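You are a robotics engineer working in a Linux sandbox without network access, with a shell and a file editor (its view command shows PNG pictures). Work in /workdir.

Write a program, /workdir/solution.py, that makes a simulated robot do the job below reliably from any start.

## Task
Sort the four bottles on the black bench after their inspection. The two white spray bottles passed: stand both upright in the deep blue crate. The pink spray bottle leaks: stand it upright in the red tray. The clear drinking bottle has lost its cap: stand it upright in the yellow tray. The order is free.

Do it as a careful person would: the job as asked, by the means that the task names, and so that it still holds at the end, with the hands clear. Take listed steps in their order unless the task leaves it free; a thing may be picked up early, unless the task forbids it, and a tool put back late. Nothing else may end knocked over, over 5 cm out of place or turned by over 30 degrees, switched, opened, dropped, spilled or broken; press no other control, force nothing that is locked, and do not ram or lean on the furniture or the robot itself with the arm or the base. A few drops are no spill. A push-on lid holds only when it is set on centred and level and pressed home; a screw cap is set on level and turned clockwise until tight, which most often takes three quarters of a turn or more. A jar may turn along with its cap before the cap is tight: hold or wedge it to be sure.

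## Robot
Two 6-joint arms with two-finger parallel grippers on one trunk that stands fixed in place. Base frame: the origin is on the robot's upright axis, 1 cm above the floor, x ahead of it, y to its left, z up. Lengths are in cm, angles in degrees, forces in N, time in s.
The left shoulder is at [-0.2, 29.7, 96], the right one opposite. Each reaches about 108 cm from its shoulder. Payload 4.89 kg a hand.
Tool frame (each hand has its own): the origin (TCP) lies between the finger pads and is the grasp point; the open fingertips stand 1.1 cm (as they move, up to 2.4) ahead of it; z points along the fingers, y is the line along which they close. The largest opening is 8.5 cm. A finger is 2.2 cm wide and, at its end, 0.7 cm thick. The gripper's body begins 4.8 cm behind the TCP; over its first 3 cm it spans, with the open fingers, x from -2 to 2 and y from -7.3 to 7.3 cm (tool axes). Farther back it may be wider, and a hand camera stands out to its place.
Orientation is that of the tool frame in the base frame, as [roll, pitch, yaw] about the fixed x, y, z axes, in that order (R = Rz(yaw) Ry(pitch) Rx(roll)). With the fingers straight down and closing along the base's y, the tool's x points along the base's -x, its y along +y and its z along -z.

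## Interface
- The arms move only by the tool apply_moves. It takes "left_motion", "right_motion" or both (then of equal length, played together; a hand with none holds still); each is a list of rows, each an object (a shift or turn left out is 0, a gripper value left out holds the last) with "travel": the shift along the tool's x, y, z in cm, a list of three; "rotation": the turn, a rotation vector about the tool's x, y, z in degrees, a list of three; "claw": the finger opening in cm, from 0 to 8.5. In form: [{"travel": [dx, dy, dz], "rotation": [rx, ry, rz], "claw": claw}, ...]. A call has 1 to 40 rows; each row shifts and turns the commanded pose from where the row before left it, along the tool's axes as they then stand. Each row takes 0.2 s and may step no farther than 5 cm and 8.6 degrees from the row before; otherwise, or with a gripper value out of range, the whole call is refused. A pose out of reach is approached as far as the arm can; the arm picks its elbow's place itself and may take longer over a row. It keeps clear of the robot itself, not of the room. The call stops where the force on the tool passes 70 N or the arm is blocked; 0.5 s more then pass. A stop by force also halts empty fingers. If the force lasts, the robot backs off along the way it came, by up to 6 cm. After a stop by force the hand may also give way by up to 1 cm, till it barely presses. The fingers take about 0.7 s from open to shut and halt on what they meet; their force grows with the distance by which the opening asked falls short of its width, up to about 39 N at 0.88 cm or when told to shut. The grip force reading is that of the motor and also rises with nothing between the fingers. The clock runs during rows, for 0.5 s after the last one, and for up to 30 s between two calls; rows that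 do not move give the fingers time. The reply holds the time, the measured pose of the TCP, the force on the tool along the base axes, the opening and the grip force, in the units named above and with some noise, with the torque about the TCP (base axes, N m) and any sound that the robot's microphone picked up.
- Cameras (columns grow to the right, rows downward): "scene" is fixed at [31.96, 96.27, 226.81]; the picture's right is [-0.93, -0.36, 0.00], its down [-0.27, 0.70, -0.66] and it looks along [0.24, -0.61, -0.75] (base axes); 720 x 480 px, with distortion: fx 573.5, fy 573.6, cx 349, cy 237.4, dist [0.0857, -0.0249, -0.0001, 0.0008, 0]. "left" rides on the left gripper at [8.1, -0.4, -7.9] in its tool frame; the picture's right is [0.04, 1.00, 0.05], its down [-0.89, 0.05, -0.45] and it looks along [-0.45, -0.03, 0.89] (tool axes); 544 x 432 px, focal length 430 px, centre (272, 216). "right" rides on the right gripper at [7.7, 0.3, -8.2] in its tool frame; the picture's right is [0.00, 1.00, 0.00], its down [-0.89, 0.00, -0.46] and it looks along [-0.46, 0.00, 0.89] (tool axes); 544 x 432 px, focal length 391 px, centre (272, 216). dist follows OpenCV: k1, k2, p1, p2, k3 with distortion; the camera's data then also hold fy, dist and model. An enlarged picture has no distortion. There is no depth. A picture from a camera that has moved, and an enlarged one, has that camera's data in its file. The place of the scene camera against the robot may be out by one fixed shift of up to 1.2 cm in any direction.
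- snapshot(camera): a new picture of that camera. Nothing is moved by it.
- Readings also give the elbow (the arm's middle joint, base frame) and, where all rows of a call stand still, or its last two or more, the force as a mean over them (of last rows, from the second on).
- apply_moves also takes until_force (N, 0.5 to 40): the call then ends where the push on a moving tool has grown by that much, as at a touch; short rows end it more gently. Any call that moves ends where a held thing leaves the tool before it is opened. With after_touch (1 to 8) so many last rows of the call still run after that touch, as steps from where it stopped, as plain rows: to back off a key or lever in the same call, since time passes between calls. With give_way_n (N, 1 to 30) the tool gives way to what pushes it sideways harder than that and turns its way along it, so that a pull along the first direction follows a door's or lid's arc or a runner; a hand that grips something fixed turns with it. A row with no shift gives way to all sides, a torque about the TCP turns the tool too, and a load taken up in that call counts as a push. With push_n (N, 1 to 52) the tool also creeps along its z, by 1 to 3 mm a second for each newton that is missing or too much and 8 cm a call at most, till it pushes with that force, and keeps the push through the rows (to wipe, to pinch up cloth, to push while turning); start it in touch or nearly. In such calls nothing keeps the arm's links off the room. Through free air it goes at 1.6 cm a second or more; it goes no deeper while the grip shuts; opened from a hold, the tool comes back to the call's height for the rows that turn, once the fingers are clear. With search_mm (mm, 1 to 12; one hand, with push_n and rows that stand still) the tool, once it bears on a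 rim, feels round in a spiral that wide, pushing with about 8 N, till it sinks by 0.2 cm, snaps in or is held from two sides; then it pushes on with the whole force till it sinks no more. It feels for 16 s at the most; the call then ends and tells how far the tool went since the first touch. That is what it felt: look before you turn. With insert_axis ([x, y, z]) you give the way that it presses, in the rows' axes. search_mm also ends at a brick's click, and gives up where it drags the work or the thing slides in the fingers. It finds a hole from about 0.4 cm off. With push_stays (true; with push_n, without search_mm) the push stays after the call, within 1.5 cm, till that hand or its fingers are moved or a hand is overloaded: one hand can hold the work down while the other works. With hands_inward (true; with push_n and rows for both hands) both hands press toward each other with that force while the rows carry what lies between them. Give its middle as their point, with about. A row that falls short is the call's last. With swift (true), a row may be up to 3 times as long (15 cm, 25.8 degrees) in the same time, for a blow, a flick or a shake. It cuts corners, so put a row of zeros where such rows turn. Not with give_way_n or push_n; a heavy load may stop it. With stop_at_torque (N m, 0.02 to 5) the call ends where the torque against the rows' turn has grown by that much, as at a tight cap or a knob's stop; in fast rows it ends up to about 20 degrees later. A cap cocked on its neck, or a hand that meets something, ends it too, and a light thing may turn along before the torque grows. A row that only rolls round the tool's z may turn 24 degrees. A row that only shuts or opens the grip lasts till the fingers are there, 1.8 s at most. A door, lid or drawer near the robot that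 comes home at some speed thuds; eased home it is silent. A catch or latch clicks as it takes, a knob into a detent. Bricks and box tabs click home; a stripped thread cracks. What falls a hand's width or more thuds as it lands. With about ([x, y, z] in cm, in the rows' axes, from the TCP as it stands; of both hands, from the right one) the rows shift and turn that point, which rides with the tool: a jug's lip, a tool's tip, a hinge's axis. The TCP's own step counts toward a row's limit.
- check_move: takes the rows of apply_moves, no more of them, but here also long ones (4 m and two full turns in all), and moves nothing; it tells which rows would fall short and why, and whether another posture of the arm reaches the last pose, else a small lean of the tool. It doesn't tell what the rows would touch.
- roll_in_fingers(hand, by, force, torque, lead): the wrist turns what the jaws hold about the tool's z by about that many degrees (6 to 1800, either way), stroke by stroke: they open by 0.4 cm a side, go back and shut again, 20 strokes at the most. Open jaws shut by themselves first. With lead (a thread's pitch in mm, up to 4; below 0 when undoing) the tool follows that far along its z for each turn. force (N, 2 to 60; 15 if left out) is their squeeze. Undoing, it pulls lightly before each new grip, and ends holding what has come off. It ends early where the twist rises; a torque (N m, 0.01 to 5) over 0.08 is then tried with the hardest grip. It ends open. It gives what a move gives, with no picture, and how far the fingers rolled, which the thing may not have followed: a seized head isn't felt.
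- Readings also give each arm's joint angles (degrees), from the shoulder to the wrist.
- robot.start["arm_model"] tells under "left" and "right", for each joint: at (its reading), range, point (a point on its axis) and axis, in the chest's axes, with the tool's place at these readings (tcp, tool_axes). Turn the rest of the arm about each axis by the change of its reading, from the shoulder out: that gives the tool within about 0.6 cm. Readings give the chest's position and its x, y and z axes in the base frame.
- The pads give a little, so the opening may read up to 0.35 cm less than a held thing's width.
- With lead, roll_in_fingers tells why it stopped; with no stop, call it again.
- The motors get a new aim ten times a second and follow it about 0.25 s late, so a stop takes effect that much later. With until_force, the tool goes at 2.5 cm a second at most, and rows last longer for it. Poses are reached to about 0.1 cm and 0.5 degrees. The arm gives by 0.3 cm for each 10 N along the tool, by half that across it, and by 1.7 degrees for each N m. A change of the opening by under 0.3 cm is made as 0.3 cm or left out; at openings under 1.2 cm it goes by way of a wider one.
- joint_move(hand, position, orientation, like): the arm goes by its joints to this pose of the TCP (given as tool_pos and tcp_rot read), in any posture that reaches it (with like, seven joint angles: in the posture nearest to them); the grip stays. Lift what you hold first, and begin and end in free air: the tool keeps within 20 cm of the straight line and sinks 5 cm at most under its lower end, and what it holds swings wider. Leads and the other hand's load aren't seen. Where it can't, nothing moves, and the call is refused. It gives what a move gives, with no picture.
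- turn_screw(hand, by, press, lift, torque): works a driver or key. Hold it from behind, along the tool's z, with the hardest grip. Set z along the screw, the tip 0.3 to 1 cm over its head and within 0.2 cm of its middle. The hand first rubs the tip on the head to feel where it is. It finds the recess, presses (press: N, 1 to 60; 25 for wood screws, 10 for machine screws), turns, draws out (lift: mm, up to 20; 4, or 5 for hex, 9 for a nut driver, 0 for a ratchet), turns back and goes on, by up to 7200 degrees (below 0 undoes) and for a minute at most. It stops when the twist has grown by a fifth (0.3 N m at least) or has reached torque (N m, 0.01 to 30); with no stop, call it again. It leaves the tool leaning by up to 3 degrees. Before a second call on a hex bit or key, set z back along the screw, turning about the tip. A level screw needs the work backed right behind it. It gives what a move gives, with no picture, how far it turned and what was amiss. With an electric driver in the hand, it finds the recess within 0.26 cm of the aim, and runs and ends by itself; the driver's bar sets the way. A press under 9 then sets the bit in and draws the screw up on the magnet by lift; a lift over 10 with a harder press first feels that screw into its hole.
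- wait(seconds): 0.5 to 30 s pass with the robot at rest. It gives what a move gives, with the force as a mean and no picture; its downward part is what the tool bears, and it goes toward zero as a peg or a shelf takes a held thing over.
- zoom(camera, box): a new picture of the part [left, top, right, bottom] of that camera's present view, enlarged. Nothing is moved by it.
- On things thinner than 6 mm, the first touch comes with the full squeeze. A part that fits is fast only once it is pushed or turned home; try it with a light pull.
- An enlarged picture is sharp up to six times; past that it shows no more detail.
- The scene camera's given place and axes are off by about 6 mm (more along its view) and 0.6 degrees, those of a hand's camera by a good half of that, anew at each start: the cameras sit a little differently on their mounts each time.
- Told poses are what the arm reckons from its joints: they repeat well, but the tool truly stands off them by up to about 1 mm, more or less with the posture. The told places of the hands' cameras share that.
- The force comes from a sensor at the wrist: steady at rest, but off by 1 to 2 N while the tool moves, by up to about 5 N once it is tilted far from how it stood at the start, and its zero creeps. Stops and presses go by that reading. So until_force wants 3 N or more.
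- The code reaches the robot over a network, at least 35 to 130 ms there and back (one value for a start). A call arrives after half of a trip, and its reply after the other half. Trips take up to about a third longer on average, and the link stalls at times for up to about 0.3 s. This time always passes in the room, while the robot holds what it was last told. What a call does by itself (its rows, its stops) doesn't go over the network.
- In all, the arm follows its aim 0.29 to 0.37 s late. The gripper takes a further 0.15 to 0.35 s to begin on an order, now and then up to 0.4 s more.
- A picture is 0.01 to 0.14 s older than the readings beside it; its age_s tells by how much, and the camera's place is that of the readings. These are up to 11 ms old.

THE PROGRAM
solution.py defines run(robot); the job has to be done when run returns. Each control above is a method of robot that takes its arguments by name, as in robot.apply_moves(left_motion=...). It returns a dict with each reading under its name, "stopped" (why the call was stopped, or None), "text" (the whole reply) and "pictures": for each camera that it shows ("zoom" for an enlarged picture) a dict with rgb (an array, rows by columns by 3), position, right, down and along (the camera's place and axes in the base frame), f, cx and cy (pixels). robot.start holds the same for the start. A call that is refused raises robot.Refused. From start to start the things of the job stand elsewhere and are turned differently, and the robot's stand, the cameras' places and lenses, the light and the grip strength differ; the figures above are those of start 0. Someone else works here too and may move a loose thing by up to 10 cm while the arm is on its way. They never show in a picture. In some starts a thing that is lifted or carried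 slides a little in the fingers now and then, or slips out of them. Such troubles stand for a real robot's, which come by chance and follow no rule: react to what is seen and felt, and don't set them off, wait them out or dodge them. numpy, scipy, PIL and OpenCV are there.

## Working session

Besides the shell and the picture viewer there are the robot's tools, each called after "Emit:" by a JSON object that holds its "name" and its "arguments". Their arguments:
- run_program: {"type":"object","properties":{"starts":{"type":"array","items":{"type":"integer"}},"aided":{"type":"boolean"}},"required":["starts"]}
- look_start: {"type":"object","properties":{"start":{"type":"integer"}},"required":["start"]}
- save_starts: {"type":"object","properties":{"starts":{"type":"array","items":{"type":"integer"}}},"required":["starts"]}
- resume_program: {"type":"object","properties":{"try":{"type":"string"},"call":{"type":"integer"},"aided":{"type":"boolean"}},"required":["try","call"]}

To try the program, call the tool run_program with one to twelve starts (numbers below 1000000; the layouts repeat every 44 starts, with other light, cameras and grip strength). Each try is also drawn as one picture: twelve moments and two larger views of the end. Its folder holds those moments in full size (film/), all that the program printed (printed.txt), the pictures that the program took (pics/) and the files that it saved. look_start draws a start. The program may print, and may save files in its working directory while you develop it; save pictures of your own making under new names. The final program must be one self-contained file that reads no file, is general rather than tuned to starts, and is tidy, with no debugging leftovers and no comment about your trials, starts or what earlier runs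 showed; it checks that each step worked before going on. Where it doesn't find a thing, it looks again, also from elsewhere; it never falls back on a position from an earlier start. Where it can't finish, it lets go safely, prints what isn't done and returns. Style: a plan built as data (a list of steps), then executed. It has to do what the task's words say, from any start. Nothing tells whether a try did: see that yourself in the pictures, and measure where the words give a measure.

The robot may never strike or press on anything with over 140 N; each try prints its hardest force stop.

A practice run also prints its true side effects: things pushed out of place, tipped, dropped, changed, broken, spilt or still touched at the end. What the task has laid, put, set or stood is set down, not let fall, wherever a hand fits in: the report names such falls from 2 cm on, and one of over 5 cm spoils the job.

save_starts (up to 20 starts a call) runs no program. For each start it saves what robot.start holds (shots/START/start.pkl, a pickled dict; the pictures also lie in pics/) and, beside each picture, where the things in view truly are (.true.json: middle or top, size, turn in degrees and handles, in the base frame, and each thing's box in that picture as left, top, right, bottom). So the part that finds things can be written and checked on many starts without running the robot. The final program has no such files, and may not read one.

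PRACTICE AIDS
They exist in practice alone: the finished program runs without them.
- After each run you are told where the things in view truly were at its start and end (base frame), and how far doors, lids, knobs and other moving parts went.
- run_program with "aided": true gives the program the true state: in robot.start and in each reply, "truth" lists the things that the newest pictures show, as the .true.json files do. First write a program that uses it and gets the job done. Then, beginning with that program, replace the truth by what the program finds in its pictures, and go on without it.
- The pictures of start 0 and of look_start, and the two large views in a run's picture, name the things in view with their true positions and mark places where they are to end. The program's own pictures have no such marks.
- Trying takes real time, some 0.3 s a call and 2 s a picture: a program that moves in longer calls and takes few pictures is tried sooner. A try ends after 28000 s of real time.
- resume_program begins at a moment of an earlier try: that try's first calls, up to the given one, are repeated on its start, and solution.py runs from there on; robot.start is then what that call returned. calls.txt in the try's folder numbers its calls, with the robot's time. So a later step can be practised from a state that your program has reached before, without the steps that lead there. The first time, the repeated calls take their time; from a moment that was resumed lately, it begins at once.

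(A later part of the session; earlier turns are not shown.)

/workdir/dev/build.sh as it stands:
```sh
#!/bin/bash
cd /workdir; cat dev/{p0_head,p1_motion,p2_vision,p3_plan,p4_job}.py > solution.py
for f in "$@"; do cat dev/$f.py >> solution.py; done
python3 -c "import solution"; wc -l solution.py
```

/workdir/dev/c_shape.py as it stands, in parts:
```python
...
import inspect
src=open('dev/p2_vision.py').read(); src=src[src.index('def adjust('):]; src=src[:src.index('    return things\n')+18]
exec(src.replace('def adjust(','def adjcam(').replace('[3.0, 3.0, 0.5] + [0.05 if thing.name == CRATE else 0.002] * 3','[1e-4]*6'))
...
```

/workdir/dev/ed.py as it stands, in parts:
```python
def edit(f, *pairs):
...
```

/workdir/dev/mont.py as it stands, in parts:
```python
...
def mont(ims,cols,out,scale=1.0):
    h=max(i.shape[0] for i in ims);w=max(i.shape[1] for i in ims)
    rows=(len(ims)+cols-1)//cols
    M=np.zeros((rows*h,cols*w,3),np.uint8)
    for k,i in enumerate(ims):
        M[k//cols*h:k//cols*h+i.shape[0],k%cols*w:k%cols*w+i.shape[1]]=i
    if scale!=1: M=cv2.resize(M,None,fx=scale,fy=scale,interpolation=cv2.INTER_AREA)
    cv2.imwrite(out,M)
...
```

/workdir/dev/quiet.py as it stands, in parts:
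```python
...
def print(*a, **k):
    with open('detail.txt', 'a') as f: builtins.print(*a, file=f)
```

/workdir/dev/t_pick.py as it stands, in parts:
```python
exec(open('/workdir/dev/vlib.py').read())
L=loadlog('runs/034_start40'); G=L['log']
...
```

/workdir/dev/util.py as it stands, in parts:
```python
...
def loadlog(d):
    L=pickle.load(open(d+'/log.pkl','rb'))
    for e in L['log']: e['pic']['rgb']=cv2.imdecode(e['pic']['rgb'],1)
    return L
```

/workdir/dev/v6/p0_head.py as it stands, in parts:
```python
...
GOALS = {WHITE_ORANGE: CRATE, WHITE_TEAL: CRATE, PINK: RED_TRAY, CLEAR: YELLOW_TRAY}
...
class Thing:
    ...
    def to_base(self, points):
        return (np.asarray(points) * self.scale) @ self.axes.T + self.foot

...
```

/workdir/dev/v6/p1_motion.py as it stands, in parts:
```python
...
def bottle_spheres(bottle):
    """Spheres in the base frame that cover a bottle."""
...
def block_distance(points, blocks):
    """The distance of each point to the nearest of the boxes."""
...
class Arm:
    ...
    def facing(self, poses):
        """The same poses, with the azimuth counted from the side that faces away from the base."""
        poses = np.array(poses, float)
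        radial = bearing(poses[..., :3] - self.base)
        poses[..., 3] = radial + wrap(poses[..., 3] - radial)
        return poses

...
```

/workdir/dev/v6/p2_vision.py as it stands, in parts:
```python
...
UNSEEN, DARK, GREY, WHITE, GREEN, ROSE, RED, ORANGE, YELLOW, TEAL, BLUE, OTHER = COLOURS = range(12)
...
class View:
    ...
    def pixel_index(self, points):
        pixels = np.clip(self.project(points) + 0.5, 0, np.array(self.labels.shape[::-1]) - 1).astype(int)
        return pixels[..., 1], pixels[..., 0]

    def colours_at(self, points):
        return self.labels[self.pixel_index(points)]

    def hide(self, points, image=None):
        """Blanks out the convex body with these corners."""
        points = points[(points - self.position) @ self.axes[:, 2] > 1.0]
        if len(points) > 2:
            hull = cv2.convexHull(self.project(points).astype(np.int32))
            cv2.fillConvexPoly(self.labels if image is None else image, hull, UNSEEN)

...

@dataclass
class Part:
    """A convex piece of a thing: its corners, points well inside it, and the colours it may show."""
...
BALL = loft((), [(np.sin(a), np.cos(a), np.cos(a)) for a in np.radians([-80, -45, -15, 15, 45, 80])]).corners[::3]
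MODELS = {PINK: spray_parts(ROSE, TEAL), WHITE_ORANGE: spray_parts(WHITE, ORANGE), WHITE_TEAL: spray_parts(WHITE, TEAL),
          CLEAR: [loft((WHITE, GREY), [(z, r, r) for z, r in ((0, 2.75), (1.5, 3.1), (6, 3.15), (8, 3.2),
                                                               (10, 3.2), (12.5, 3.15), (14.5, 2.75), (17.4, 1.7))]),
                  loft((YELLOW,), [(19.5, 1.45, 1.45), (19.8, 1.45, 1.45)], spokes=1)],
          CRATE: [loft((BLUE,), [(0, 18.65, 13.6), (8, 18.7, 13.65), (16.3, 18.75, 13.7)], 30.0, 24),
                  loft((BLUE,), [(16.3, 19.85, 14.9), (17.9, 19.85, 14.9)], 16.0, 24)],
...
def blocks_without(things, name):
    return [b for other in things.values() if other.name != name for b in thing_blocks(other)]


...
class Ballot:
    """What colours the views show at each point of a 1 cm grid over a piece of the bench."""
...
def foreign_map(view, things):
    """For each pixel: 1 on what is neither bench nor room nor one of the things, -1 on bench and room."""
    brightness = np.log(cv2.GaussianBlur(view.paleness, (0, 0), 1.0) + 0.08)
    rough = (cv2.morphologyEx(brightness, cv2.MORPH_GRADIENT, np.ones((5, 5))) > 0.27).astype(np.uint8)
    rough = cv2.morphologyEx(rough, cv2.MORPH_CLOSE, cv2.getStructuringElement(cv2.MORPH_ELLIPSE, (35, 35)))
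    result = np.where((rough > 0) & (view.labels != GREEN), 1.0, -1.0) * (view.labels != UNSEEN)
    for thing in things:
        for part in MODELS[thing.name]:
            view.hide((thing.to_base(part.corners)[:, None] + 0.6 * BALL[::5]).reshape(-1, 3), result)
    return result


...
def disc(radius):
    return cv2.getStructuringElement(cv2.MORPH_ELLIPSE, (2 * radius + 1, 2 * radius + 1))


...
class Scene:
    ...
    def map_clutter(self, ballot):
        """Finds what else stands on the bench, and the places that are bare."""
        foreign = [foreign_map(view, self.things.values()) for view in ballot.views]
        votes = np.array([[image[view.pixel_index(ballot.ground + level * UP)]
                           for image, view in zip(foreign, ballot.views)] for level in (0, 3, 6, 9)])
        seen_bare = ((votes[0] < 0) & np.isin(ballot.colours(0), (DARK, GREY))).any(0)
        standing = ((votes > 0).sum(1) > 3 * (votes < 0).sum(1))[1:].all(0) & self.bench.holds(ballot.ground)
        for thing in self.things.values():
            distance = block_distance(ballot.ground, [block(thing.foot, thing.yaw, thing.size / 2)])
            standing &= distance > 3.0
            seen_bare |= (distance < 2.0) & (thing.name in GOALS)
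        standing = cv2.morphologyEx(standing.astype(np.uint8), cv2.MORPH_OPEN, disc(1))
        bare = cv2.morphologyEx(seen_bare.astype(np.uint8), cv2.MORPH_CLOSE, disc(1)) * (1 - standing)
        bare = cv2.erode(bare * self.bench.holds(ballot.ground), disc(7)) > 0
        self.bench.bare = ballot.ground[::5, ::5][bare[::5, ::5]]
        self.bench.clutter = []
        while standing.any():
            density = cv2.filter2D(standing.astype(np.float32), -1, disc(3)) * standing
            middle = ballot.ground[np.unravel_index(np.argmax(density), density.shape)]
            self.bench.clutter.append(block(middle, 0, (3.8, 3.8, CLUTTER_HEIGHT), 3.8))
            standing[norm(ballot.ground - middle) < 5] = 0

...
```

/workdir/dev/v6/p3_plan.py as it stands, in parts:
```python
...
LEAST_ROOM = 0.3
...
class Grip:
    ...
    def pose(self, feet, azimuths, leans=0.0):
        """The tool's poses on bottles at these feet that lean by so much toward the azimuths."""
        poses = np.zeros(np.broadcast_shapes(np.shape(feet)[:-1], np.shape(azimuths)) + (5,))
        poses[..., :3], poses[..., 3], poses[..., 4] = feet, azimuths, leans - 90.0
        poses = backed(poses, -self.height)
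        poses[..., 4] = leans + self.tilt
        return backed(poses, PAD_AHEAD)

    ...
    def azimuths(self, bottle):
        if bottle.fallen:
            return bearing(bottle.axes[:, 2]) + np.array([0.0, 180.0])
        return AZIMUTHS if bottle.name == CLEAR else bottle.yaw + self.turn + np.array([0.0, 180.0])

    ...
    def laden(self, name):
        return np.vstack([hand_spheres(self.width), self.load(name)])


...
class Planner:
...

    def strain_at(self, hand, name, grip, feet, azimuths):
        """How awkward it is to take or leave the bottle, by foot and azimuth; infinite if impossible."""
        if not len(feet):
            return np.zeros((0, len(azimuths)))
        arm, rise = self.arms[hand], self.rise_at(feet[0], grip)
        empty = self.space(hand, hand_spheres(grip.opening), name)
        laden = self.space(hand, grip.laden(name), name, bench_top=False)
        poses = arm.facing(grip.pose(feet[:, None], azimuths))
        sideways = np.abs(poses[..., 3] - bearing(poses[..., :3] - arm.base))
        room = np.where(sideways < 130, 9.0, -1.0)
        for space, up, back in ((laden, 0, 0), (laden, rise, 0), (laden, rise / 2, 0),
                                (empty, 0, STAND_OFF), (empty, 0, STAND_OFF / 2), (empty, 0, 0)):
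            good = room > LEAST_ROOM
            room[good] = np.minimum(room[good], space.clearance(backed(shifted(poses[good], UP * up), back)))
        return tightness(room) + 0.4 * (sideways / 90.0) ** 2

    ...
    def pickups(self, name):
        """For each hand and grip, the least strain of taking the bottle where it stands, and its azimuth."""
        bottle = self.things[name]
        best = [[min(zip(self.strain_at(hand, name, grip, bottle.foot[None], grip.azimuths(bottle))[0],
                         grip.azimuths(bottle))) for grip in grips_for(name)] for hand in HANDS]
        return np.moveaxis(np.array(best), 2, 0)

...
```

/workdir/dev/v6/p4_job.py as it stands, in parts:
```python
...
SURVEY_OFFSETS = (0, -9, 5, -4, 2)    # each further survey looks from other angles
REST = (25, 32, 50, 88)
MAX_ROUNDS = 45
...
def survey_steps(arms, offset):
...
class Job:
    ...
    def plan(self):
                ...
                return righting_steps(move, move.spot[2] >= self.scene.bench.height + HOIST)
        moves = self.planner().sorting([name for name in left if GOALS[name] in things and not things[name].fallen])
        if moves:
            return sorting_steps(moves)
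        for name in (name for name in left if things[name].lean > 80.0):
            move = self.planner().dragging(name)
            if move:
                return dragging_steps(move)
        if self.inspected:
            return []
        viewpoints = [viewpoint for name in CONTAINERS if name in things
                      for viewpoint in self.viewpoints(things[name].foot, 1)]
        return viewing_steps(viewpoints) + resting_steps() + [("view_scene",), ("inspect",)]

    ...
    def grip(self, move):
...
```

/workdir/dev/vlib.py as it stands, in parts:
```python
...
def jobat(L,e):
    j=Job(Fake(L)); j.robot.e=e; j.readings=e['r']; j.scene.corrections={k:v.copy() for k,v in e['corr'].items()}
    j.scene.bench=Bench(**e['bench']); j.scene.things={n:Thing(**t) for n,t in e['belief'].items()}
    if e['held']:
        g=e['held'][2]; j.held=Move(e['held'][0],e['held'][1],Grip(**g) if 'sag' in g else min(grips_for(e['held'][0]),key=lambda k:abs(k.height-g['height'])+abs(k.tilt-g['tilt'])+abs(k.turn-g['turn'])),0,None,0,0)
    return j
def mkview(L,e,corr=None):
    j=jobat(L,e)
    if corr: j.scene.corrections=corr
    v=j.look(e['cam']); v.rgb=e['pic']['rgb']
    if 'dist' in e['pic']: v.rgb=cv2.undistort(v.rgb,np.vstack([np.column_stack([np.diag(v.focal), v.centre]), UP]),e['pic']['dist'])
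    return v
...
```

```bash
cd /workdir; python3 - <<'E'
exec(open('/workdir/dev/ed.py').read())
edit('p2_vision.py',
('    brightness = np.log(cv2.GaussianBlur(view.paleness','@dataclass\nclass Bench'),
'''    unexplained = np.ones_like(view.labels)
    for thing in things:
        for part in MODELS[thing.name]:
            view.hide((thing.to_base(part.corners)[:, None] + 0.6 * BALL[::5]).reshape(-1, 3), unexplained)
    brightness = np.log(cv2.GaussianBlur(view.paleness, (0, 0), 1.0) + 0.08)
    rough = (cv2.morphologyEx(brightness, cv2.MORPH_GRADIENT, np.ones((5, 5))) > 0.27) * cv2.erode(unexplained, disc(3))
    rough = cv2.morphologyEx(rough, cv2.MORPH_CLOSE, disc(17))
    return np.where((rough > 0) & (view.labels != GREEN), 1.0, -1.0) * (view.labels != UNSEEN) * unexplained


''')
E
cat > dev/t_clutter.py <<'E'
exec(open('/workdir/dev/vlib.py').read())
ims=[]
for d in sys.argv[2:]:
    L=loadlog(d); G=L['log']; k=[i for i,e in enumerate(G) if len(e['belief'])==7][0]; j=jobat(L,G[k]); S=j.scene
    old=list(S.bench.clutter); ob=len(S.bench.bare)
    views=[mkview(L,x,S.corrections) for x in G[:k][-22:]]
    B=Ballot(views,np.array([65,15,S.bench.height]),(60,115)); S.map_clutter(B); new=S.bench.clutter
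    near=lambda C:min([ (block_distance(bottle_spheres(t)[:,:3],C)-bottle_spheres(t)[:,3]).min() for n,t in S.things.items() if n in GOALS]) if C else 99
    print(d[5:],len(old),len(new),'bare',ob,len(S.bench.bare),'near %.1f %.1f'%(near(old),near(new)),flush=True)
    xs,ys=np.arange(125,5,-.4),np.arange(110,-90,-.4); P=np.stack(np.meshgrid(xs,ys,[S.bench.height+5],indexing='ij'),-1)[:,:,0]
    st=np.array([np.where((v.colours_at(P)!=UNSEEN)[...,None],v.rgb[v.pixel_index(P)],np.nan) for v in views if v.camera!='scene'])
    im=np.ascontiguousarray(np.nan_to_num(np.nanmean(st,0)).astype(np.uint8)[...,::-1])
    for C,col,r in ((old,(0,0,255),11),(new,(0,255,255),9)):
        for c in C: cv2.circle(im,(int((110-c[1])/.4),int((125-c[0])/.4)),r,col,1)
    cv2.putText(im,d[9:],(5,18),0,.55,(255,255,0),2); ims.append(im)
mont(ims,3,sys.argv[1],1.0)
E
time python3 -W ignore dev/t_clutter.py /tmp/v.png runs/034_start40 runs/034_start84 runs/034_start39 runs/034_start36 $(head -c 10000 /tmp/dirs | tr ' ' '\n' | head -8)
```

```text
034_start40 8 6 bare 97 108 near -0.2 3.5
034_start84 7 6 bare 86 91 near 0.7 3.9
034_start39 5 5 bare 129 132 near 6.5 6.5
034_start36 7 7 bare 123 124 near 9.4 9.4
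030_start132 10 7 bare 145 154 near 8.2 7.6
030_start133 7 7 bare 156 157 near 13.9 13.9
022_start90 9 10 bare 108 114 near 22.9 23.8
025_start91 7 8 bare 117 121 near 10.5 10.5
022_start92 7 6 bare 134 138 near 8.8 8.8
022_start93 5 5 bare 113 118 near 15.7 15.7
022_start94 5 6 bare 146 150 near 7.6 7.6
030_start183 11 8 bare 77 80 near 2.8 3.3
real	0m24.834s
user	0m24.192s
sys	0m1.010s
```

View /tmp/v.png

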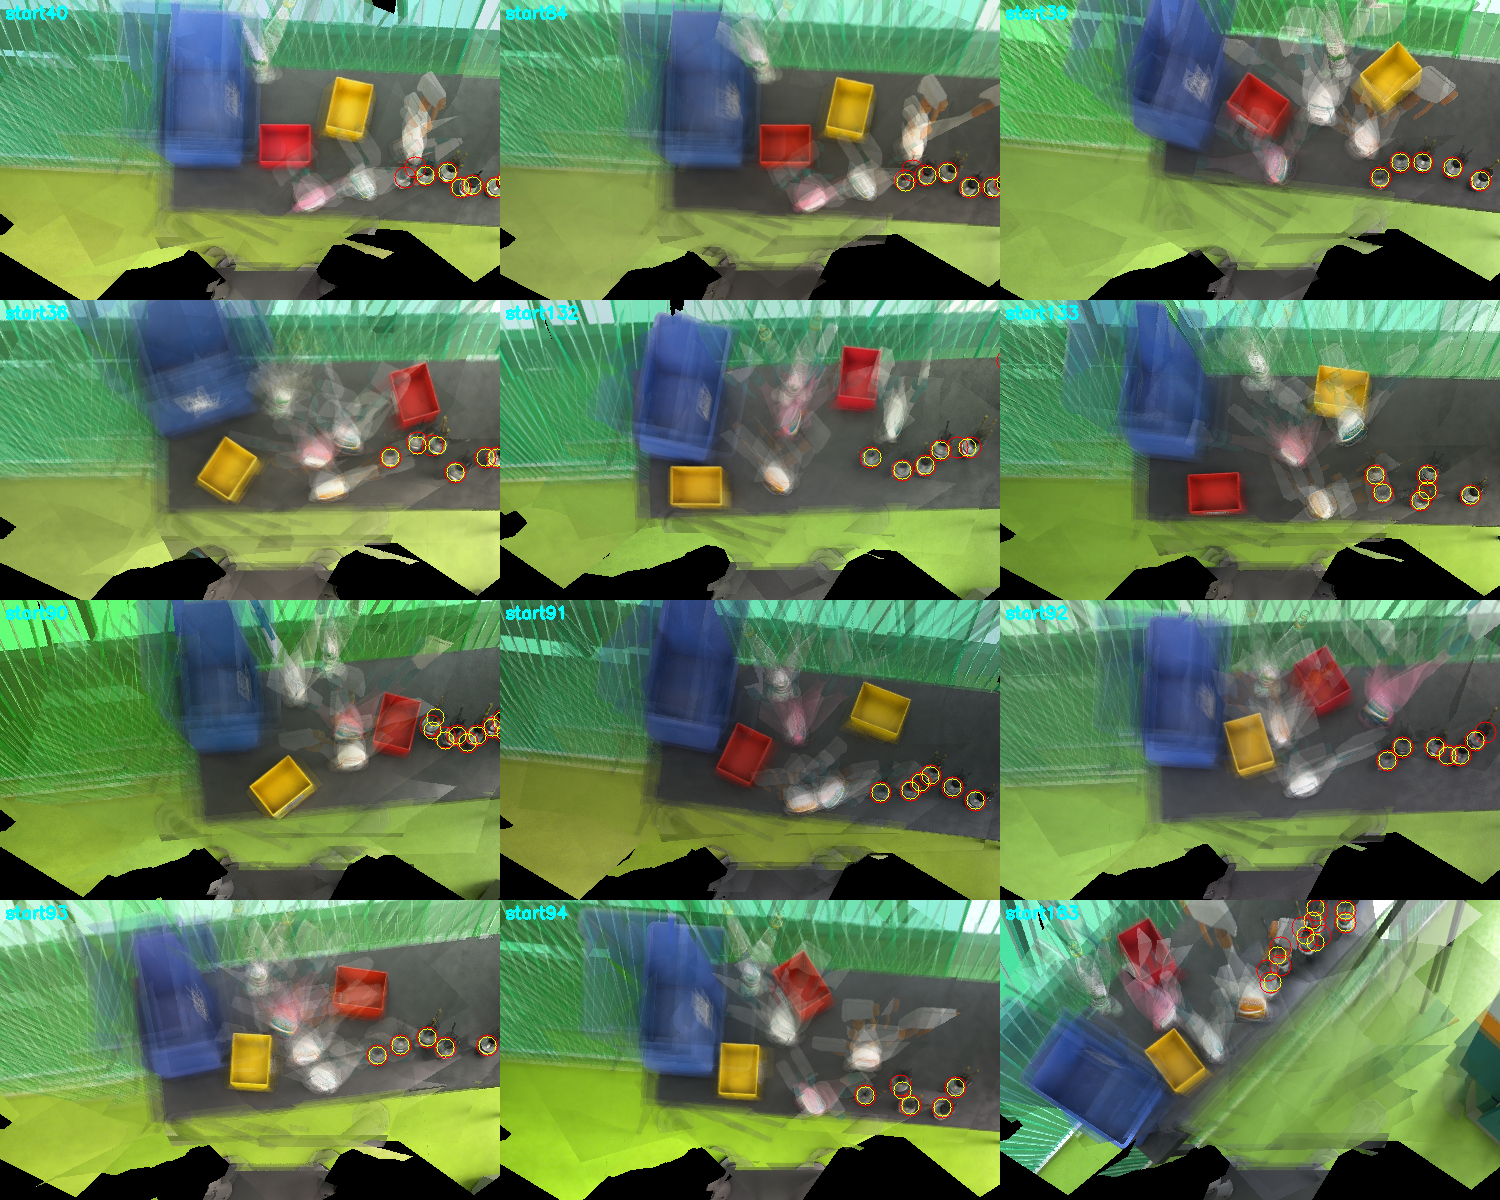

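```bash
cd /workdir; cp dev/v6/p2_vision.py dev/p2_vision.py; python3 - <<'E'
exec(open('/workdir/dev/ed.py').read())
edit('p2_vision.py',
'            standing &= distance > 3.0\n','            standing &= distance > (4.5 if thing.name in GOALS else 3.0)\n')
edit('p3_plan.py',
'''    def strain_at(self, hand, name, grip, feet, azimuths):
        """How awkward it is to take or leave the bottle, by foot and azimuth; infinite if impossible."""
''','''    def strain_at(self, hand, name, grip, feet, azimuths, beside=()):
        """How awkward it is to take or leave the bottle, by foot and azimuth; infinite if impossible.

        The boxes that the bottle already stands beside can be in the way of the hand only.
        """
''',
'''        poses = arm.facing(grip.pose(feet[:, None], azimuths))
''','''        laden.blocks = [box for box in laden.blocks if box not in beside]
        poses = arm.facing(grip.pose(feet[:, None], azimuths))
''',
'''        best = [[min(zip(self.strain_at(hand, name, grip, bottle.foot[None], grip.azimuths(bottle))[0],
''','''        cover = bottle_spheres(bottle)
        beside = [box for box in self.bench.clutter + blocks_without(self.things, name)
                  if np.min(block_distance(cover[:, :3], [box]) - cover[:, 3]) < 2 * LEAST_ROOM]
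        best = [[min(zip(self.strain_at(hand, name, grip, bottle.foot[None], grip.azimuths(bottle), beside)[0],
''')
edit('p4_job.py',
'''        if self.inspected:
            return []
''','''        if left and self.surveys < SURVEYS_WHEN_STUCK:
            return survey_steps(self.arms, SURVEY_OFFSETS[self.surveys])
        if self.inspected:
            return []
''',
'REST = (25','SURVEYS_WHEN_STUCK = 3\nREST = (25')
E
grep -n "def blocks_without" -A4 dev/p2_vision.py
time python3 -W ignore dev/t_clutter.py /tmp/v.png runs/034_start40 runs/034_start84 runs/034_start39 runs/034_start36 runs/030_start183 runs/030_start132;  python3 dev/t_plan.py runs/034_start40 runs/034_start84
```

```text
218:def blocks_without(things, name):
219-    return [b for other in things.values() if other.name != name for b in thing_blocks(other)]
220-
221-
222-def has_room(thing, others):
034_start40 8 7 bare 97 97 near -0.2 3.5
034_start84 7 6 bare 86 86 near 0.7 3.4
034_start39 5 5 bare 129 129 near 6.5 6.5
034_start36 7 7 bare 123 124 near 9.4 9.4
030_start183 11 9 bare 77 78 near 2.8 3.7
030_start132 10 8 bare 145 147 near 8.2 7.6
40 38s 4 5.9% pink/l/H42>:5.9 pink/r/16:2.8 w-tl/l/30:4.5 clear/l/36>:10.0 clear/r/55:14.8 w-or/r/30>:2.8 w-or/l/30:4.5
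84 33s 4 5.9% pink/l/H42>:5.9 pink/r/16:2.8 w-tl/l/30:4.5 clear/l/36>:10.0 clear/r/55:14.8 w-or/r/30>:5.8 w-or/l/30:4.4
[ 5.88  7.   35.62]
real	0m13.039s
user	0m12.682s
sys	0m0.600s
```

View /tmp/v.png

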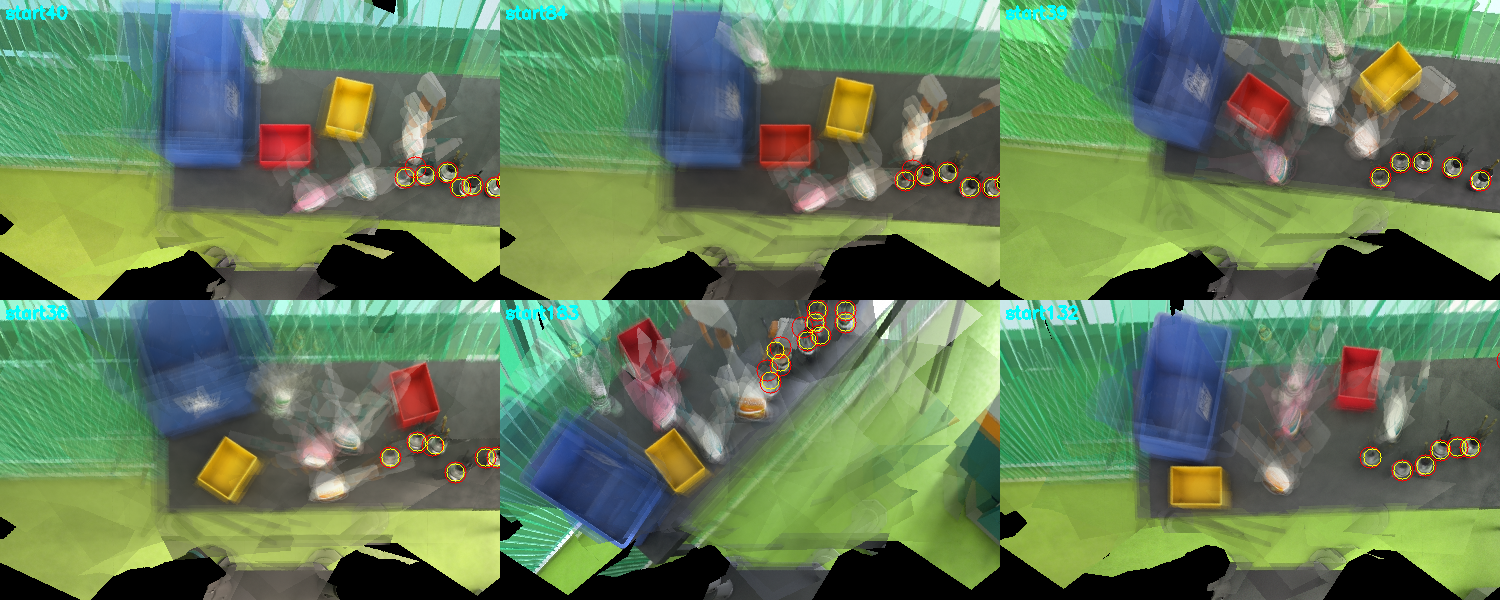

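```bash
cd /workdir; sed -i 's/mont(ims,3,sys.argv\[1\],1.0)/mont([i[20:260,230:] for i in ims],7,sys.argv[1],0.9)/' dev/t_clutter.py; python3 -W ignore dev/t_clutter.py /tmp/v.png $(cat /tmp/dirs) runs/034_start40 | awk '{printf "%s %s>%s near %s>%s; ", $1,$2,$3,$8,$9}'; dev/build.sh hook
```

```text
030_start132 10>8 near 8.2>7.6; 030_start133 7>7 near 13.9>13.9; 022_start90 9>9 near 22.9>22.9; 025_start91 7>8 near 10.5>10.5; 022_start92 7>8 near 8.8>7.4; 022_start93 5>5 near 15.7>15.7; 022_start94 5>6 near 7.6>7.6; 030_start183 11>9 near 2.8>3.7; 022_start96 5>5 near 7.2>7.2; 025_start97 6>6 near 6.1>6.1; 025_start98 13>11 near 4.7>4.7; 025_start99 5>5 near 4.8>4.8; 019_start56 6>6 near 5.4>5.4; 030_start189 9>9 near 15.5>15.5; 019_start58 13>14 near 18.8>18.8; 019_start59 8>8 near 7.2>7.2; 019_start60 15>14 near 7.2>6.9; 025_start105 9>10 near 12.5>12.5; 029_start106 11>11 near 21.0>21.0; 029_start107 6>6 near 5.8>5.8; 029_start108 6>6 near 14.2>14.2; 029_start109 8>8 near 7.9>7.9; 029_start110 7>7 near 16.6>16.6; 029_start111 7>6 near 9.2>9.2; 029_start112 5>5 near 2.4>3.2; 029_start113 5>6 near 3.3>3.3; 029_start114 13>14 near 4.1>4.1; 029_start115 5>5 near 3.9>3.9; 029_start116 7>7 near 17.7>17.7; 030_start117 12>12 near 3.4>3.9; 030_start118 7>7 near 6.8>6.8; 030_start119 8>8 near 9.3>9.3; 030_start120 6>6 near 11.2>11.2; 030_start121 7>7 near 3.2>3.2; 034_start40 8>7 near -0.2>3.5; 1940 solution.py
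```

View /tmp/v.png

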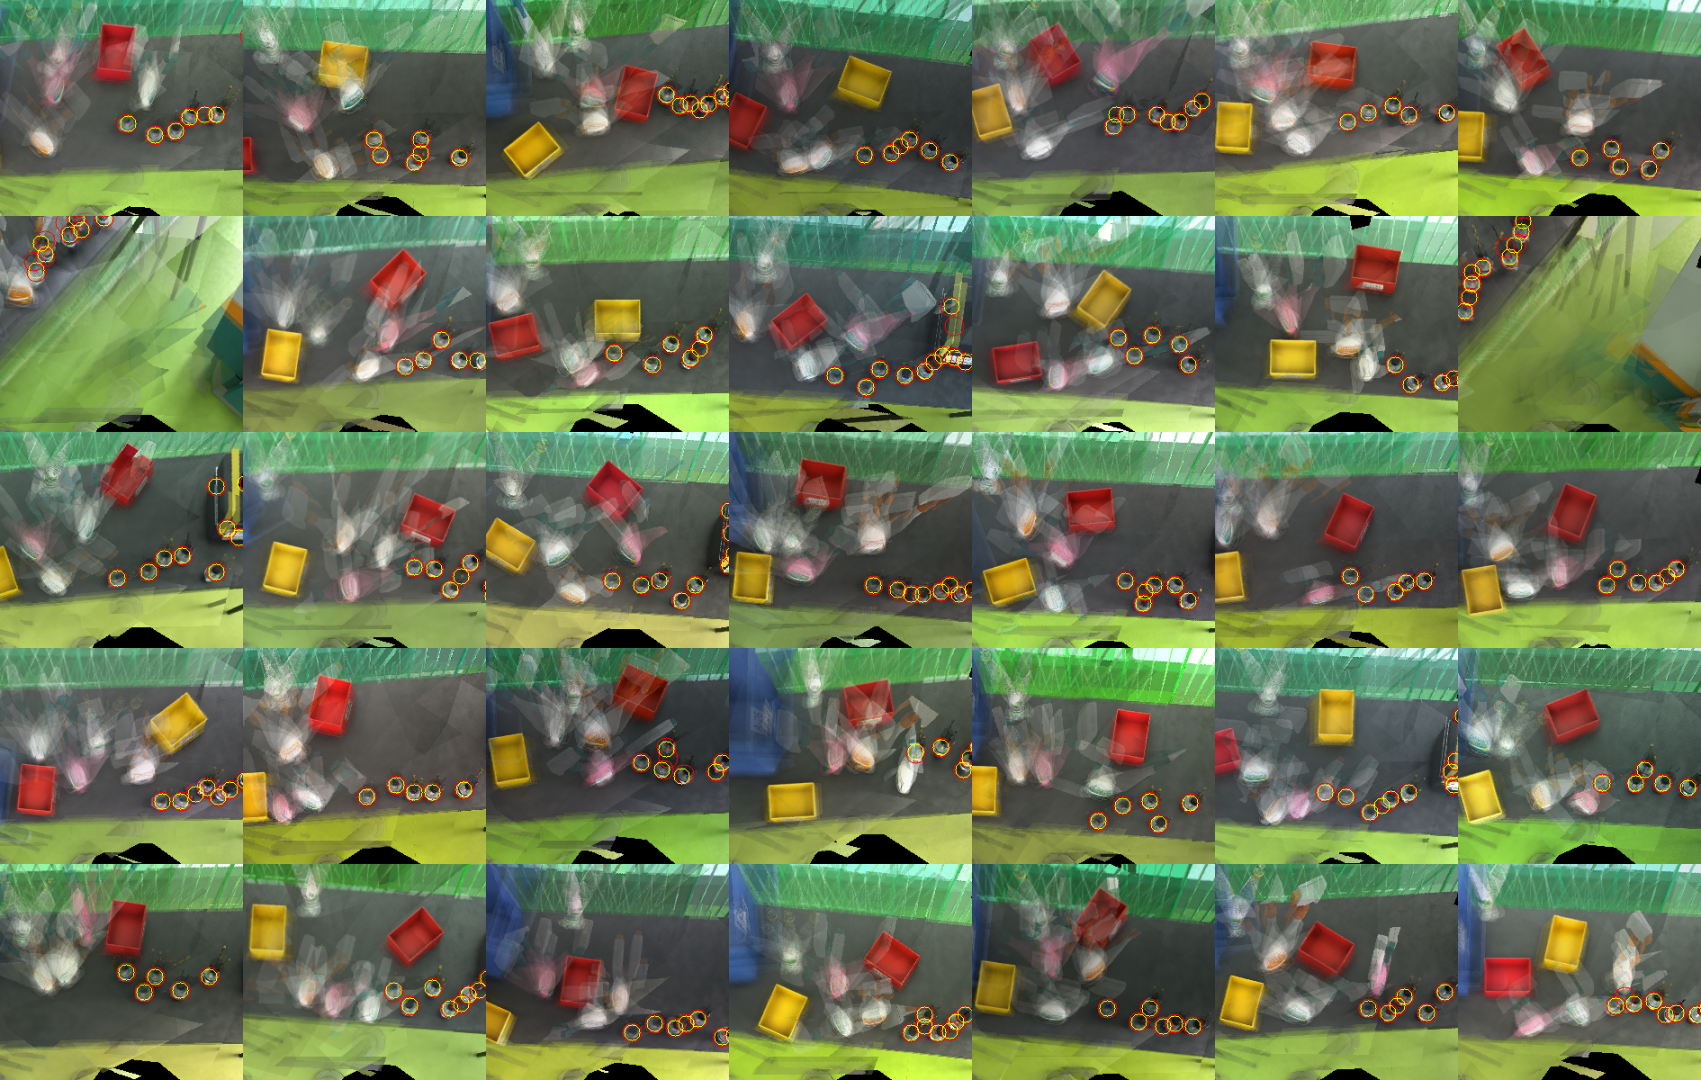

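Emit:
{"name": "run_program", "arguments": {"starts": [40,128,172,78,79,81,82,85,86,87]}}

```text
start 40: the program ran to its end; ended at 488 s after 226 calls; force stops 0; side effects: none; picture: runs/035_start40/film.png
truly, at the start (base frame, cm): spray bottle middle [45.5, -14.7, 110.6], turned 118.0 degrees; parts tray middle [67.6, -3.8, 99.9], turned 90.0 degrees; spray bottle middle [66.7, -54.9, 110.6], turned 29.0 degrees; grey tote middle [81.1, 28.3, 105.6], turned -2.0 degrees; spray bottle middle [51.3, -34.9, 110.6], turned -145.0 degrees; water bottle middle [100.2, 5.9, 107.8], turned -129.0 degrees; parts tray middle [82.6, -29.6, 99.9], turned -12.0 degrees; spray bottle trigger middle [47.2, -17.9, 119.7], turned to -0.0 degrees (shut 0.0, open 20.0); third spray bottle trigger middle [54.3, -32.8, 119.7], turned to -0.0 degrees (shut 0.0, open 20.0)
truly, at the end (base frame, cm): spray bottle middle [67.6, -4.0, 111.0], turned 88.0 degrees; parts tray middle [67.6, -3.8, 99.9], turned 90.0 degrees; spray bottle middle [80.3, 28.2, 111.0], turned 57.0 degrees; grey tote middle [81.1, 28.3, 105.6], turned -2.0 degrees; spray bottle middle [93.6, 28.1, 111.0], turned -122.0 degrees; water bottle middle [80.5, -29.2, 108.2], turned 174.0 degrees; parts tray middle [82.6, -29.6, 99.9], turned -12.0 degrees
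truly, parts that move: spray bottle trigger turns from 0 (shut) to 20 (open) degrees: -0 at the start, -0 to -0 on the way, -0 at the end; third spray bottle trigger turns from 0 (shut) to 20 (open) degrees: -0 at the start, -0 to -0 on the way, -0 at the end; second spray bottle trigger turns from 0 (shut) to 20 (open) degrees: -0 at the start, -0 to -0 on the way, -0 at the end
Setback in step 'lift': the pink spray bottle slipped out of the fingers
Setback in step 'carry': the clear drinking bottle slipped out of the fingers
All four bottles stand where they belong.

start 128: the program ran to its end; ended at 469 s after 231 calls; force stops 0; side effects: none; picture: runs/035_start128/film.png
truly, at the start (base frame, cm): spray bottle middle [45.5, -14.7, 110.6], turned 118.0 degrees; parts tray middle [67.6, -3.8, 99.9], turned 90.0 degrees; spray bottle middle [66.7, -54.9, 110.6], turned 29.0 degrees; grey tote middle [81.1, 28.3, 105.6], turned -2.0 degrees; spray bottle middle [51.3, -34.9, 110.6], turned -145.0 degrees; water bottle middle [100.2, 5.9, 107.8], turned -129.0 degrees; parts tray middle [82.6, -29.6, 99.9], turned -12.0 degrees; spray bottle trigger middle [47.2, -17.9, 119.7], turned to -0.0 degrees (shut 0.0, open 20.0); third spray bottle trigger middle [54.3, -32.8, 119.7], turned to -0.0 degrees (shut 0.0, open 20.0)
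truly, at the end (base frame, cm): spray bottle middle [67.7, -4.3, 111.0], turned 91.0 degrees; parts tray middle [67.6, -3.8, 99.9], turned 90.0 degrees; spray bottle middle [80.7, 27.8, 111.0], turned 57.0 degrees; grey tote middle [81.1, 28.3, 105.6], turned -2.0 degrees; spray bottle middle [93.8, 27.9, 111.0], turned -128.0 degrees; water bottle middle [80.5, -29.0, 108.2], turned 176.0 degrees; parts tray middle [82.6, -29.6, 99.9], turned -12.0 degrees
truly, parts that move: spray bottle trigger turns from 0 (shut) to 20 (open) degrees: -0 at the start, -0 to -0 on the way, -0 at the end; third spray bottle trigger turns from 0 (shut) to 20 (open) degrees: -0 at the start, -0 to -0 on the way, -0 at the end; second spray bottle trigger turns from 0 (shut) to 20 (open) degrees: -0 at the start, -0 to -0 on the way, -0 at the end
Setback in step 'lift': the clear drinking bottle slipped out of the fingers
All four bottles stand where they belong.

start 172: the program ran to its end; ended at 428 s after 199 calls; force stops 0; side effects: none; picture: runs/035_start172/film.png
truly, at the start (base frame, cm): spray bottle middle [45.5, -14.7, 110.6], turned 118.0 degrees; parts tray middle [67.6, -3.8, 99.9], turned 90.0 degrees; spray bottle middle [66.7, -54.9, 110.6], turned 29.0 degrees; grey tote middle [81.1, 28.3, 105.6], turned -2.0 degrees; spray bottle middle [51.3, -34.9, 110.6], turned -145.0 degrees; water bottle middle [100.2, 5.9, 107.8], turned -129.0 degrees; parts tray middle [82.6, -29.6, 99.9], turned -12.0 degrees; spray bottle trigger middle [47.2, -17.9, 119.7], turned to -0.0 degrees (shut 0.0, open 20.0); third spray bottle trigger middle [54.3, -32.8, 119.7], turned to -0.0 degrees (shut 0.0, open 20.0)
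truly, at the end (base frame, cm): spray bottle middle [67.6, -4.2, 111.0], turned 89.0 degrees; parts tray middle [67.6, -3.8, 99.9], turned 90.0 degrees; spray bottle middle [80.3, 28.1, 111.0], turned 59.0 degrees; grey tote middle [81.1, 28.3, 105.6], turned -2.0 degrees; spray bottle middle [93.6, 28.1, 111.0], turned -117.0 degrees; water bottle middle [80.5, -29.4, 108.2], turned 177.0 degrees; parts tray middle [82.6, -29.6, 99.9], turned -12.0 degrees
truly, parts that move: spray bottle trigger turns from 0 (shut) to 20 (open) degrees: -0 at the start, -0 to -0 on the way, -0 at the end; third spray bottle trigger turns from 0 (shut) to 20 (open) degrees: -0 at the start, -0 to -0 on the way, -0 at the end; second spray bottle trigger turns from 0 (shut) to 20 (open) degrees: -0 at the start, -0 to -0 on the way, -0 at the end
All four bottles stand where they belong.

start 78: the program ran to its end; ended at 302 s after 138 calls; force stops 0; side effects: none; picture: runs/035_start78/film.png
truly, at the start (base frame, cm): spray bottle middle [65.5, -46.6, 111.3], turned 37.0 degrees; parts tray middle [78.0, -22.4, 100.5], turned 31.0 degrees; spray bottle middle [74.6, -6.9, 111.3], turned 76.0 degrees; grey tote middle [66.7, 37.2, 106.5], turned -1.0 degrees; spray bottle middle [56.4, -4.0, 111.3], turned -133.0 degrees; water bottle middle [91.9, 10.1, 108.4], turned -27.0 degrees; parts tray middle [48.5, 10.9, 100.5], turned -7.0 degrees; third spray bottle trigger middle [58.9, -1.4, 120.3], turned to -0.0 degrees (shut 0.0, open 20.0)
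truly, at the end (base frame, cm): spray bottle middle [78.0, -22.6, 111.7], turned 65.0 degrees; parts tray middle [78.0, -22.4, 100.5], turned 31.0 degrees; spray bottle middle [59.0, 30.2, 111.7], turned 13.0 degrees; grey tote middle [66.7, 37.2, 106.5], turned -1.0 degrees; spray bottle middle [73.4, 37.4, 111.7], turned -120.0 degrees; water bottle middle [50.7, 10.9, 108.8], turned -13.0 degrees; parts tray middle [48.5, 10.9, 100.5], turned -7.0 degrees; second spray bottle trigger middle [55.4, 29.4, 120.7], turned to -0.0 degrees (shut 0.0, open 20.0)
truly, parts that move: third spray bottle trigger turns from 0 (shut) to 20 (open) degrees: -0 at the start, -0 to -0 on the way, -0 at the end; spray bottle trigger turns from 0 (shut) to 20 (open) degrees: -0 at the start, -0 to -0 on the way, -0 at the end; second spray bottle trigger turns from 0 (shut) to 20 (open) degrees: -0 at the start, -0 to -0 on the way, -0 at the end
All four bottles stand where they belong.

start 79: the program ran to its end; ended at 344 s after 159 calls; force stops 0; side effects: none; picture: runs/035_start79/film.png
truly, at the start (base frame, cm): spray bottle middle [57.4, -31.8, 110.5], turned -79.0 degrees; parts tray middle [65.3, -54.7, 99.8], turned 8.0 degrees; spray bottle middle [71.5, 4.1, 110.5], turned 95.0 degrees; grey tote middle [77.3, 30.2, 106.4], turned -21.0 degrees; spray bottle middle [45.7, -26.4, 110.5], turned 83.0 degrees; water bottle middle [94.3, -27.5, 107.7], turned -146.0 degrees; parts tray middle [56.7, 4.3, 99.8], turned 4.0 degrees; third spray bottle trigger middle [45.2, -30.0, 119.6], turned to -0.0 degrees (shut 0.0, open 20.0); spray bottle trigger middle [56.7, -28.2, 119.6], turned to -0.0 degrees (shut 0.0, open 20.0)
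truly, at the end (base frame, cm): spray bottle middle [65.6, -54.4, 110.9], turned -145.0 degrees; parts tray middle [65.3, -54.7, 99.8], turned 8.0 degrees; spray bottle middle [76.6, 30.5, 111.0], turned 45.0 degrees; grey tote middle [77.3, 30.2, 106.4], turned -21.0 degrees; spray bottle middle [81.2, 20.5, 111.0], turned 10.0 degrees; water bottle middle [54.7, 4.4, 108.1], turned -88.0 degrees; parts tray middle [56.7, 4.3, 99.8], turned 4.0 degrees; spray bottle trigger middle [68.6, -52.3, 120.0], turned to -0.0 degrees (shut 0.0, open 20.0)
truly, parts that move: third spray bottle trigger turns from 0 (shut) to 20 (open) degrees: -0 at the start, -0 to -0 on the way, -0 at the end; spray bottle trigger turns from 0 (shut) to 20 (open) degrees: -0 at the start, -0 to -0 on the way, -0 at the end; second spray bottle trigger turns from 0 (shut) to 20 (open) degrees: -0 at the start, -0 to -0 on the way, -0 at the end
All four bottles stand where they belong.

start 81: the program ran to its end; ended at 410 s after 185 calls; force stops 0; side effects: none; picture: runs/035_start81/film.png
truly, at the start (base frame, cm): spray bottle middle [52.7, -22.4, 111.6], turned 44.0 degrees; parts tray middle [54.8, 1.0, 100.8], turned 31.0 degrees; spray bottle middle [82.0, -15.5, 111.6], turned -17.0 degrees; grey tote middle [73.2, 32.2, 107.1], turned 1.0 degrees; spray bottle middle [62.9, -41.7, 111.6], turned 160.0 degrees; water bottle middle [68.8, -22.1, 108.7], turned 117.0 degrees; parts tray middle [94.6, -42.3, 100.8], turned 35.0 degrees; spray bottle trigger middle [50.1, -25.0, 120.6], turned to -0.0 degrees (shut 0.0, open 20.0)
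truly, at the end (base frame, cm): spray bottle middle [55.9, -1.8, 112.0], turned 28.0 degrees; parts tray middle [54.8, 1.0, 100.8], turned 31.0 degrees; spray bottle middle [73.0, 32.5, 112.0], turned -120.0 degrees; grey tote middle [73.2, 32.2, 107.1], turned 1.0 degrees; spray bottle middle [79.6, 26.2, 112.0], turned -151.0 degrees; water bottle middle [94.4, -42.4, 109.1], turned 87.0 degrees; parts tray middle [94.6, -42.3, 100.8], turned 35.0 degrees
truly, parts that move: spray bottle trigger turns from 0 (shut) to 20 (open) degrees: -0 at the start, -0 to -0 on the way, -0 at the end; third spray bottle trigger turns from 0 (shut) to 20 (open) degrees: -0 at the start, -0 to -0 on the way, -0 at the end; second spray bottle trigger turns from 0 (shut) to 20 (open) degrees: -0 at the start, -0 to -0 on the way, -0 at the end
All four bottles stand where they belong.

start 82: the program ran to its end; ended at 347 s after 177 calls; force stops 0; side effects: none; picture: runs/035_start82/film.png
truly, at the start (base frame, cm): spray bottle middle [49.5, -11.8, 111.0], turned 102.0 degrees; parts tray middle [70.5, -2.9, 100.3], turned 179.0 degrees; spray bottle middle [78.0, -34.2, 111.0], turned 130.0 degrees; grey tote middle [84.6, 21.0, 105.9], turned -12.0 degrees; spray bottle middle [76.4, -21.7, 111.0], turned -168.0 degrees; water bottle middle [96.1, -1.7, 108.2], turned -17.0 degrees; parts tray middle [84.6, -61.9, 100.3], turned -119.0 degrees; spray bottle trigger middle [50.2, -15.4, 120.0], turned to -0.0 degrees (shut 0.0, open 20.0)
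truly, at the end (base frame, cm): spray bottle middle [70.5, -2.7, 111.4], turned 151.0 degrees; parts tray middle [70.5, -2.9, 100.3], turned 179.0 degrees; spray bottle middle [73.1, 17.0, 111.4], turned 172.0 degrees; grey tote middle [84.6, 21.0, 105.9], turned -12.0 degrees; spray bottle middle [84.2, 21.8, 111.4], turned -60.0 degrees; water bottle middle [83.6, -63.8, 108.6], turned -47.0 degrees; parts tray middle [84.6, -61.9, 100.3], turned -119.0 degrees
truly, parts that move: spray bottle trigger turns from 0 (shut) to 20 (open) degrees: -0 at the start, -0 to -0 on the way, -0 at the end; second spray bottle trigger turns from 0 (shut) to 20 (open) degrees: -0 at the start, -0 to -0 on the way, -0 at the end; third spray bottle trigger turns from 0 (shut) to 20 (open) degrees: -0 at the start, -0 to -0 on the way, -0 at the end
All four bottles stand where they belong.

start 85: the program ran to its end; ended at 598 s after 275 calls; force stops 0; side effects: none; picture: runs/035_start85/film.png
truly, at the start (base frame, cm): spray bottle middle [52.7, -11.8, 111.6], turned 126.0 degrees; parts tray middle [94.5, -37.4, 100.9], turned 68.0 degrees; spray bottle middle [47.8, 5.5, 111.6], turned -79.0 degrees; grey tote middle [84.7, 43.6, 107.0], turned 167.0 degrees; spray bottle middle [64.5, -30.0, 111.6], turned 13.0 degrees; water bottle middle [97.6, 3.8, 108.8], turned 103.0 degrees; parts tray middle [64.0, 7.9, 100.9], turned 103.0 degrees; second spray bottle trigger middle [47.1, 9.1, 120.7], turned to -0.0 degrees (shut 0.0, open 20.0); spray bottle trigger middle [54.9, -14.8, 120.7], turned to -0.0 degrees (shut 0.0, open 20.0); third spray bottle trigger middle [60.9, -30.8, 120.7], turned to -0.0 degrees (shut 0.0, open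 20.0)
truly, at the end (base frame, cm): spray bottle middle [94.6, -35.8, 112.0], turned 152.0 degrees; parts tray middle [94.5, -37.4, 100.9], turned 68.0 degrees; spray bottle middle [91.6, 42.0, 112.0], turned -105.0 degrees; grey tote middle [84.7, 43.6, 107.0], turned 167.0 degrees; spray bottle middle [77.8, 51.7, 112.0], turned -44.0 degrees; water bottle middle [63.6, 9.8, 109.2], turned 73.0 degrees; parts tray middle [64.0, 7.9, 100.9], turned 103.0 degrees
truly, parts that move: second spray bottle trigger turns from 0 (shut) to 20 (open) degrees: -0 at the start, -0 to -0 on the way, -0 at the end; spray bottle trigger turns from 0 (shut) to 20 (open) degrees: -0 at the start, -0 to -0 on the way, -0 at the end; third spray bottle trigger turns from 0 (shut) to 20 (open) degrees: -0 at the start, -0 to -0 on the way, -0 at the end
Setback in step 'set_down': the white spray bottle with the orange collar did not land at the height of its place
Setback in step 'carry': the white spray bottle with the orange collar slipped out of the fingers
All four bottles stand where they belong.

start 86: the program ran to its end; ended at 376 s after 180 calls; force stops 0; side effects: none; picture: runs/035_start86/film.png
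truly, at the start (base frame, cm): spray bottle middle [89.5, 11.9, 111.2], turned -41.0 degrees; parts tray middle [83.7, -44.3, 100.5], turned 173.0 degrees; spray bottle middle [65.7, -17.4, 111.2], turned -32.0 degrees; grey tote middle [92.9, 37.1, 106.1], turned -10.0 degrees; spray bottle middle [62.2, -27.0, 111.2], turned 149.0 degrees; water bottle middle [89.5, -2.3, 108.4], turned 34.0 degrees; parts tray middle [58.3, 18.8, 100.5], turned 4.0 degrees; second spray bottle trigger middle [62.6, -15.4, 120.3], turned to -0.0 degrees (shut 0.0, open 20.0); third spray bottle trigger middle [65.3, -28.8, 120.3], turned to -0.0 degrees (shut 0.0, open 20.0)
truly, at the end (base frame, cm): spray bottle middle [83.3, -44.1, 111.6], turned -29.0 degrees; parts tray middle [83.7, -44.3, 100.5], turned 173.0 degrees; spray bottle middle [91.0, 31.4, 111.6], turned -96.0 degrees; grey tote middle [92.9, 37.1, 106.1], turned -10.0 degrees; spray bottle middle [87.4, 44.1, 111.6], turned 133.0 degrees; water bottle middle [60.0, 19.1, 108.8], turned 52.0 degrees; parts tray middle [58.3, 18.8, 100.5], turned 4.0 degrees
truly, parts that move: second spray bottle trigger turns from 0 (shut) to 20 (open) degrees: -0 at the start, -0 to -0 on the way, -0 at the end; third spray bottle trigger turns from 0 (shut) to 20 (open) degrees: -0 at the start, -0 to -0 on the way, -0 at the end; spray bottle trigger turns from 0 (shut) to 20 (open) degrees: -0 at the start, -0 to -0 on the way, -0 at the end
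All four bottles stand where they belong.

start 87: the program ran to its end; ended at 307 s after 145 calls; force stops 0; side effects: none; picture: runs/035_start87/film.png
truly, at the start (base frame, cm): spray bottle middle [49.7, -25.5, 112.1], turned -90.0 degrees; parts tray middle [59.8, 15.6, 101.3], turned 171.0 degrees; spray bottle middle [48.8, -1.6, 112.1], turned 106.0 degrees; grey tote middle [82.8, 47.8, 108.2], turned -1.0 degrees; spray bottle middle [63.9, -12.7, 112.1], turned -127.0 degrees; water bottle middle [79.1, 2.4, 109.2], turned -7.0 degrees; parts tray middle [90.3, -13.0, 101.3], turned 3.0 degrees; second spray bottle trigger middle [49.8, -5.2, 121.1], turned to -0.0 degrees (shut 0.0, open 20.0); spray bottle trigger middle [49.7, -21.8, 121.1], turned to -0.0 degrees (shut 0.0, open 20.0); third spray bottle trigger middle [66.2, -9.8, 121.1], turned to -0.0 degrees (shut 0.0, open 20.0)
truly, at the end (base frame, cm): spray bottle middle [59.3, 15.5, 112.5], turned -10.0 degrees; parts tray middle [59.8, 15.6, 101.3], turned 171.0 degrees; spray bottle middle [75.0, 54.8, 112.5], turned 166.0 degrees; grey tote middle [82.8, 47.8, 108.2], turned -1.0 degrees; spray bottle middle [82.6, 40.2, 112.5], turned -126.0 degrees; water bottle middle [92.3, -12.8, 109.6], turned -28.0 degrees; parts tray middle [90.3, -13.0, 101.3], turned 3.0 degrees
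truly, parts that move: second spray bottle trigger turns from 0 (shut) to 20 (open) degrees: -0 at the start, -0 to -0 on the way, -0 at the end; spray bottle trigger turns from 0 (shut) to 20 (open) degrees: -0 at the start, -0 to -0 on the way, -0 at the end; third spray bottle trigger turns from 0 (shut) to 20 (open) degrees: -0 at the start, -0 to -0 on the way, -0 at the end
All four bottles stand where they belong.
```

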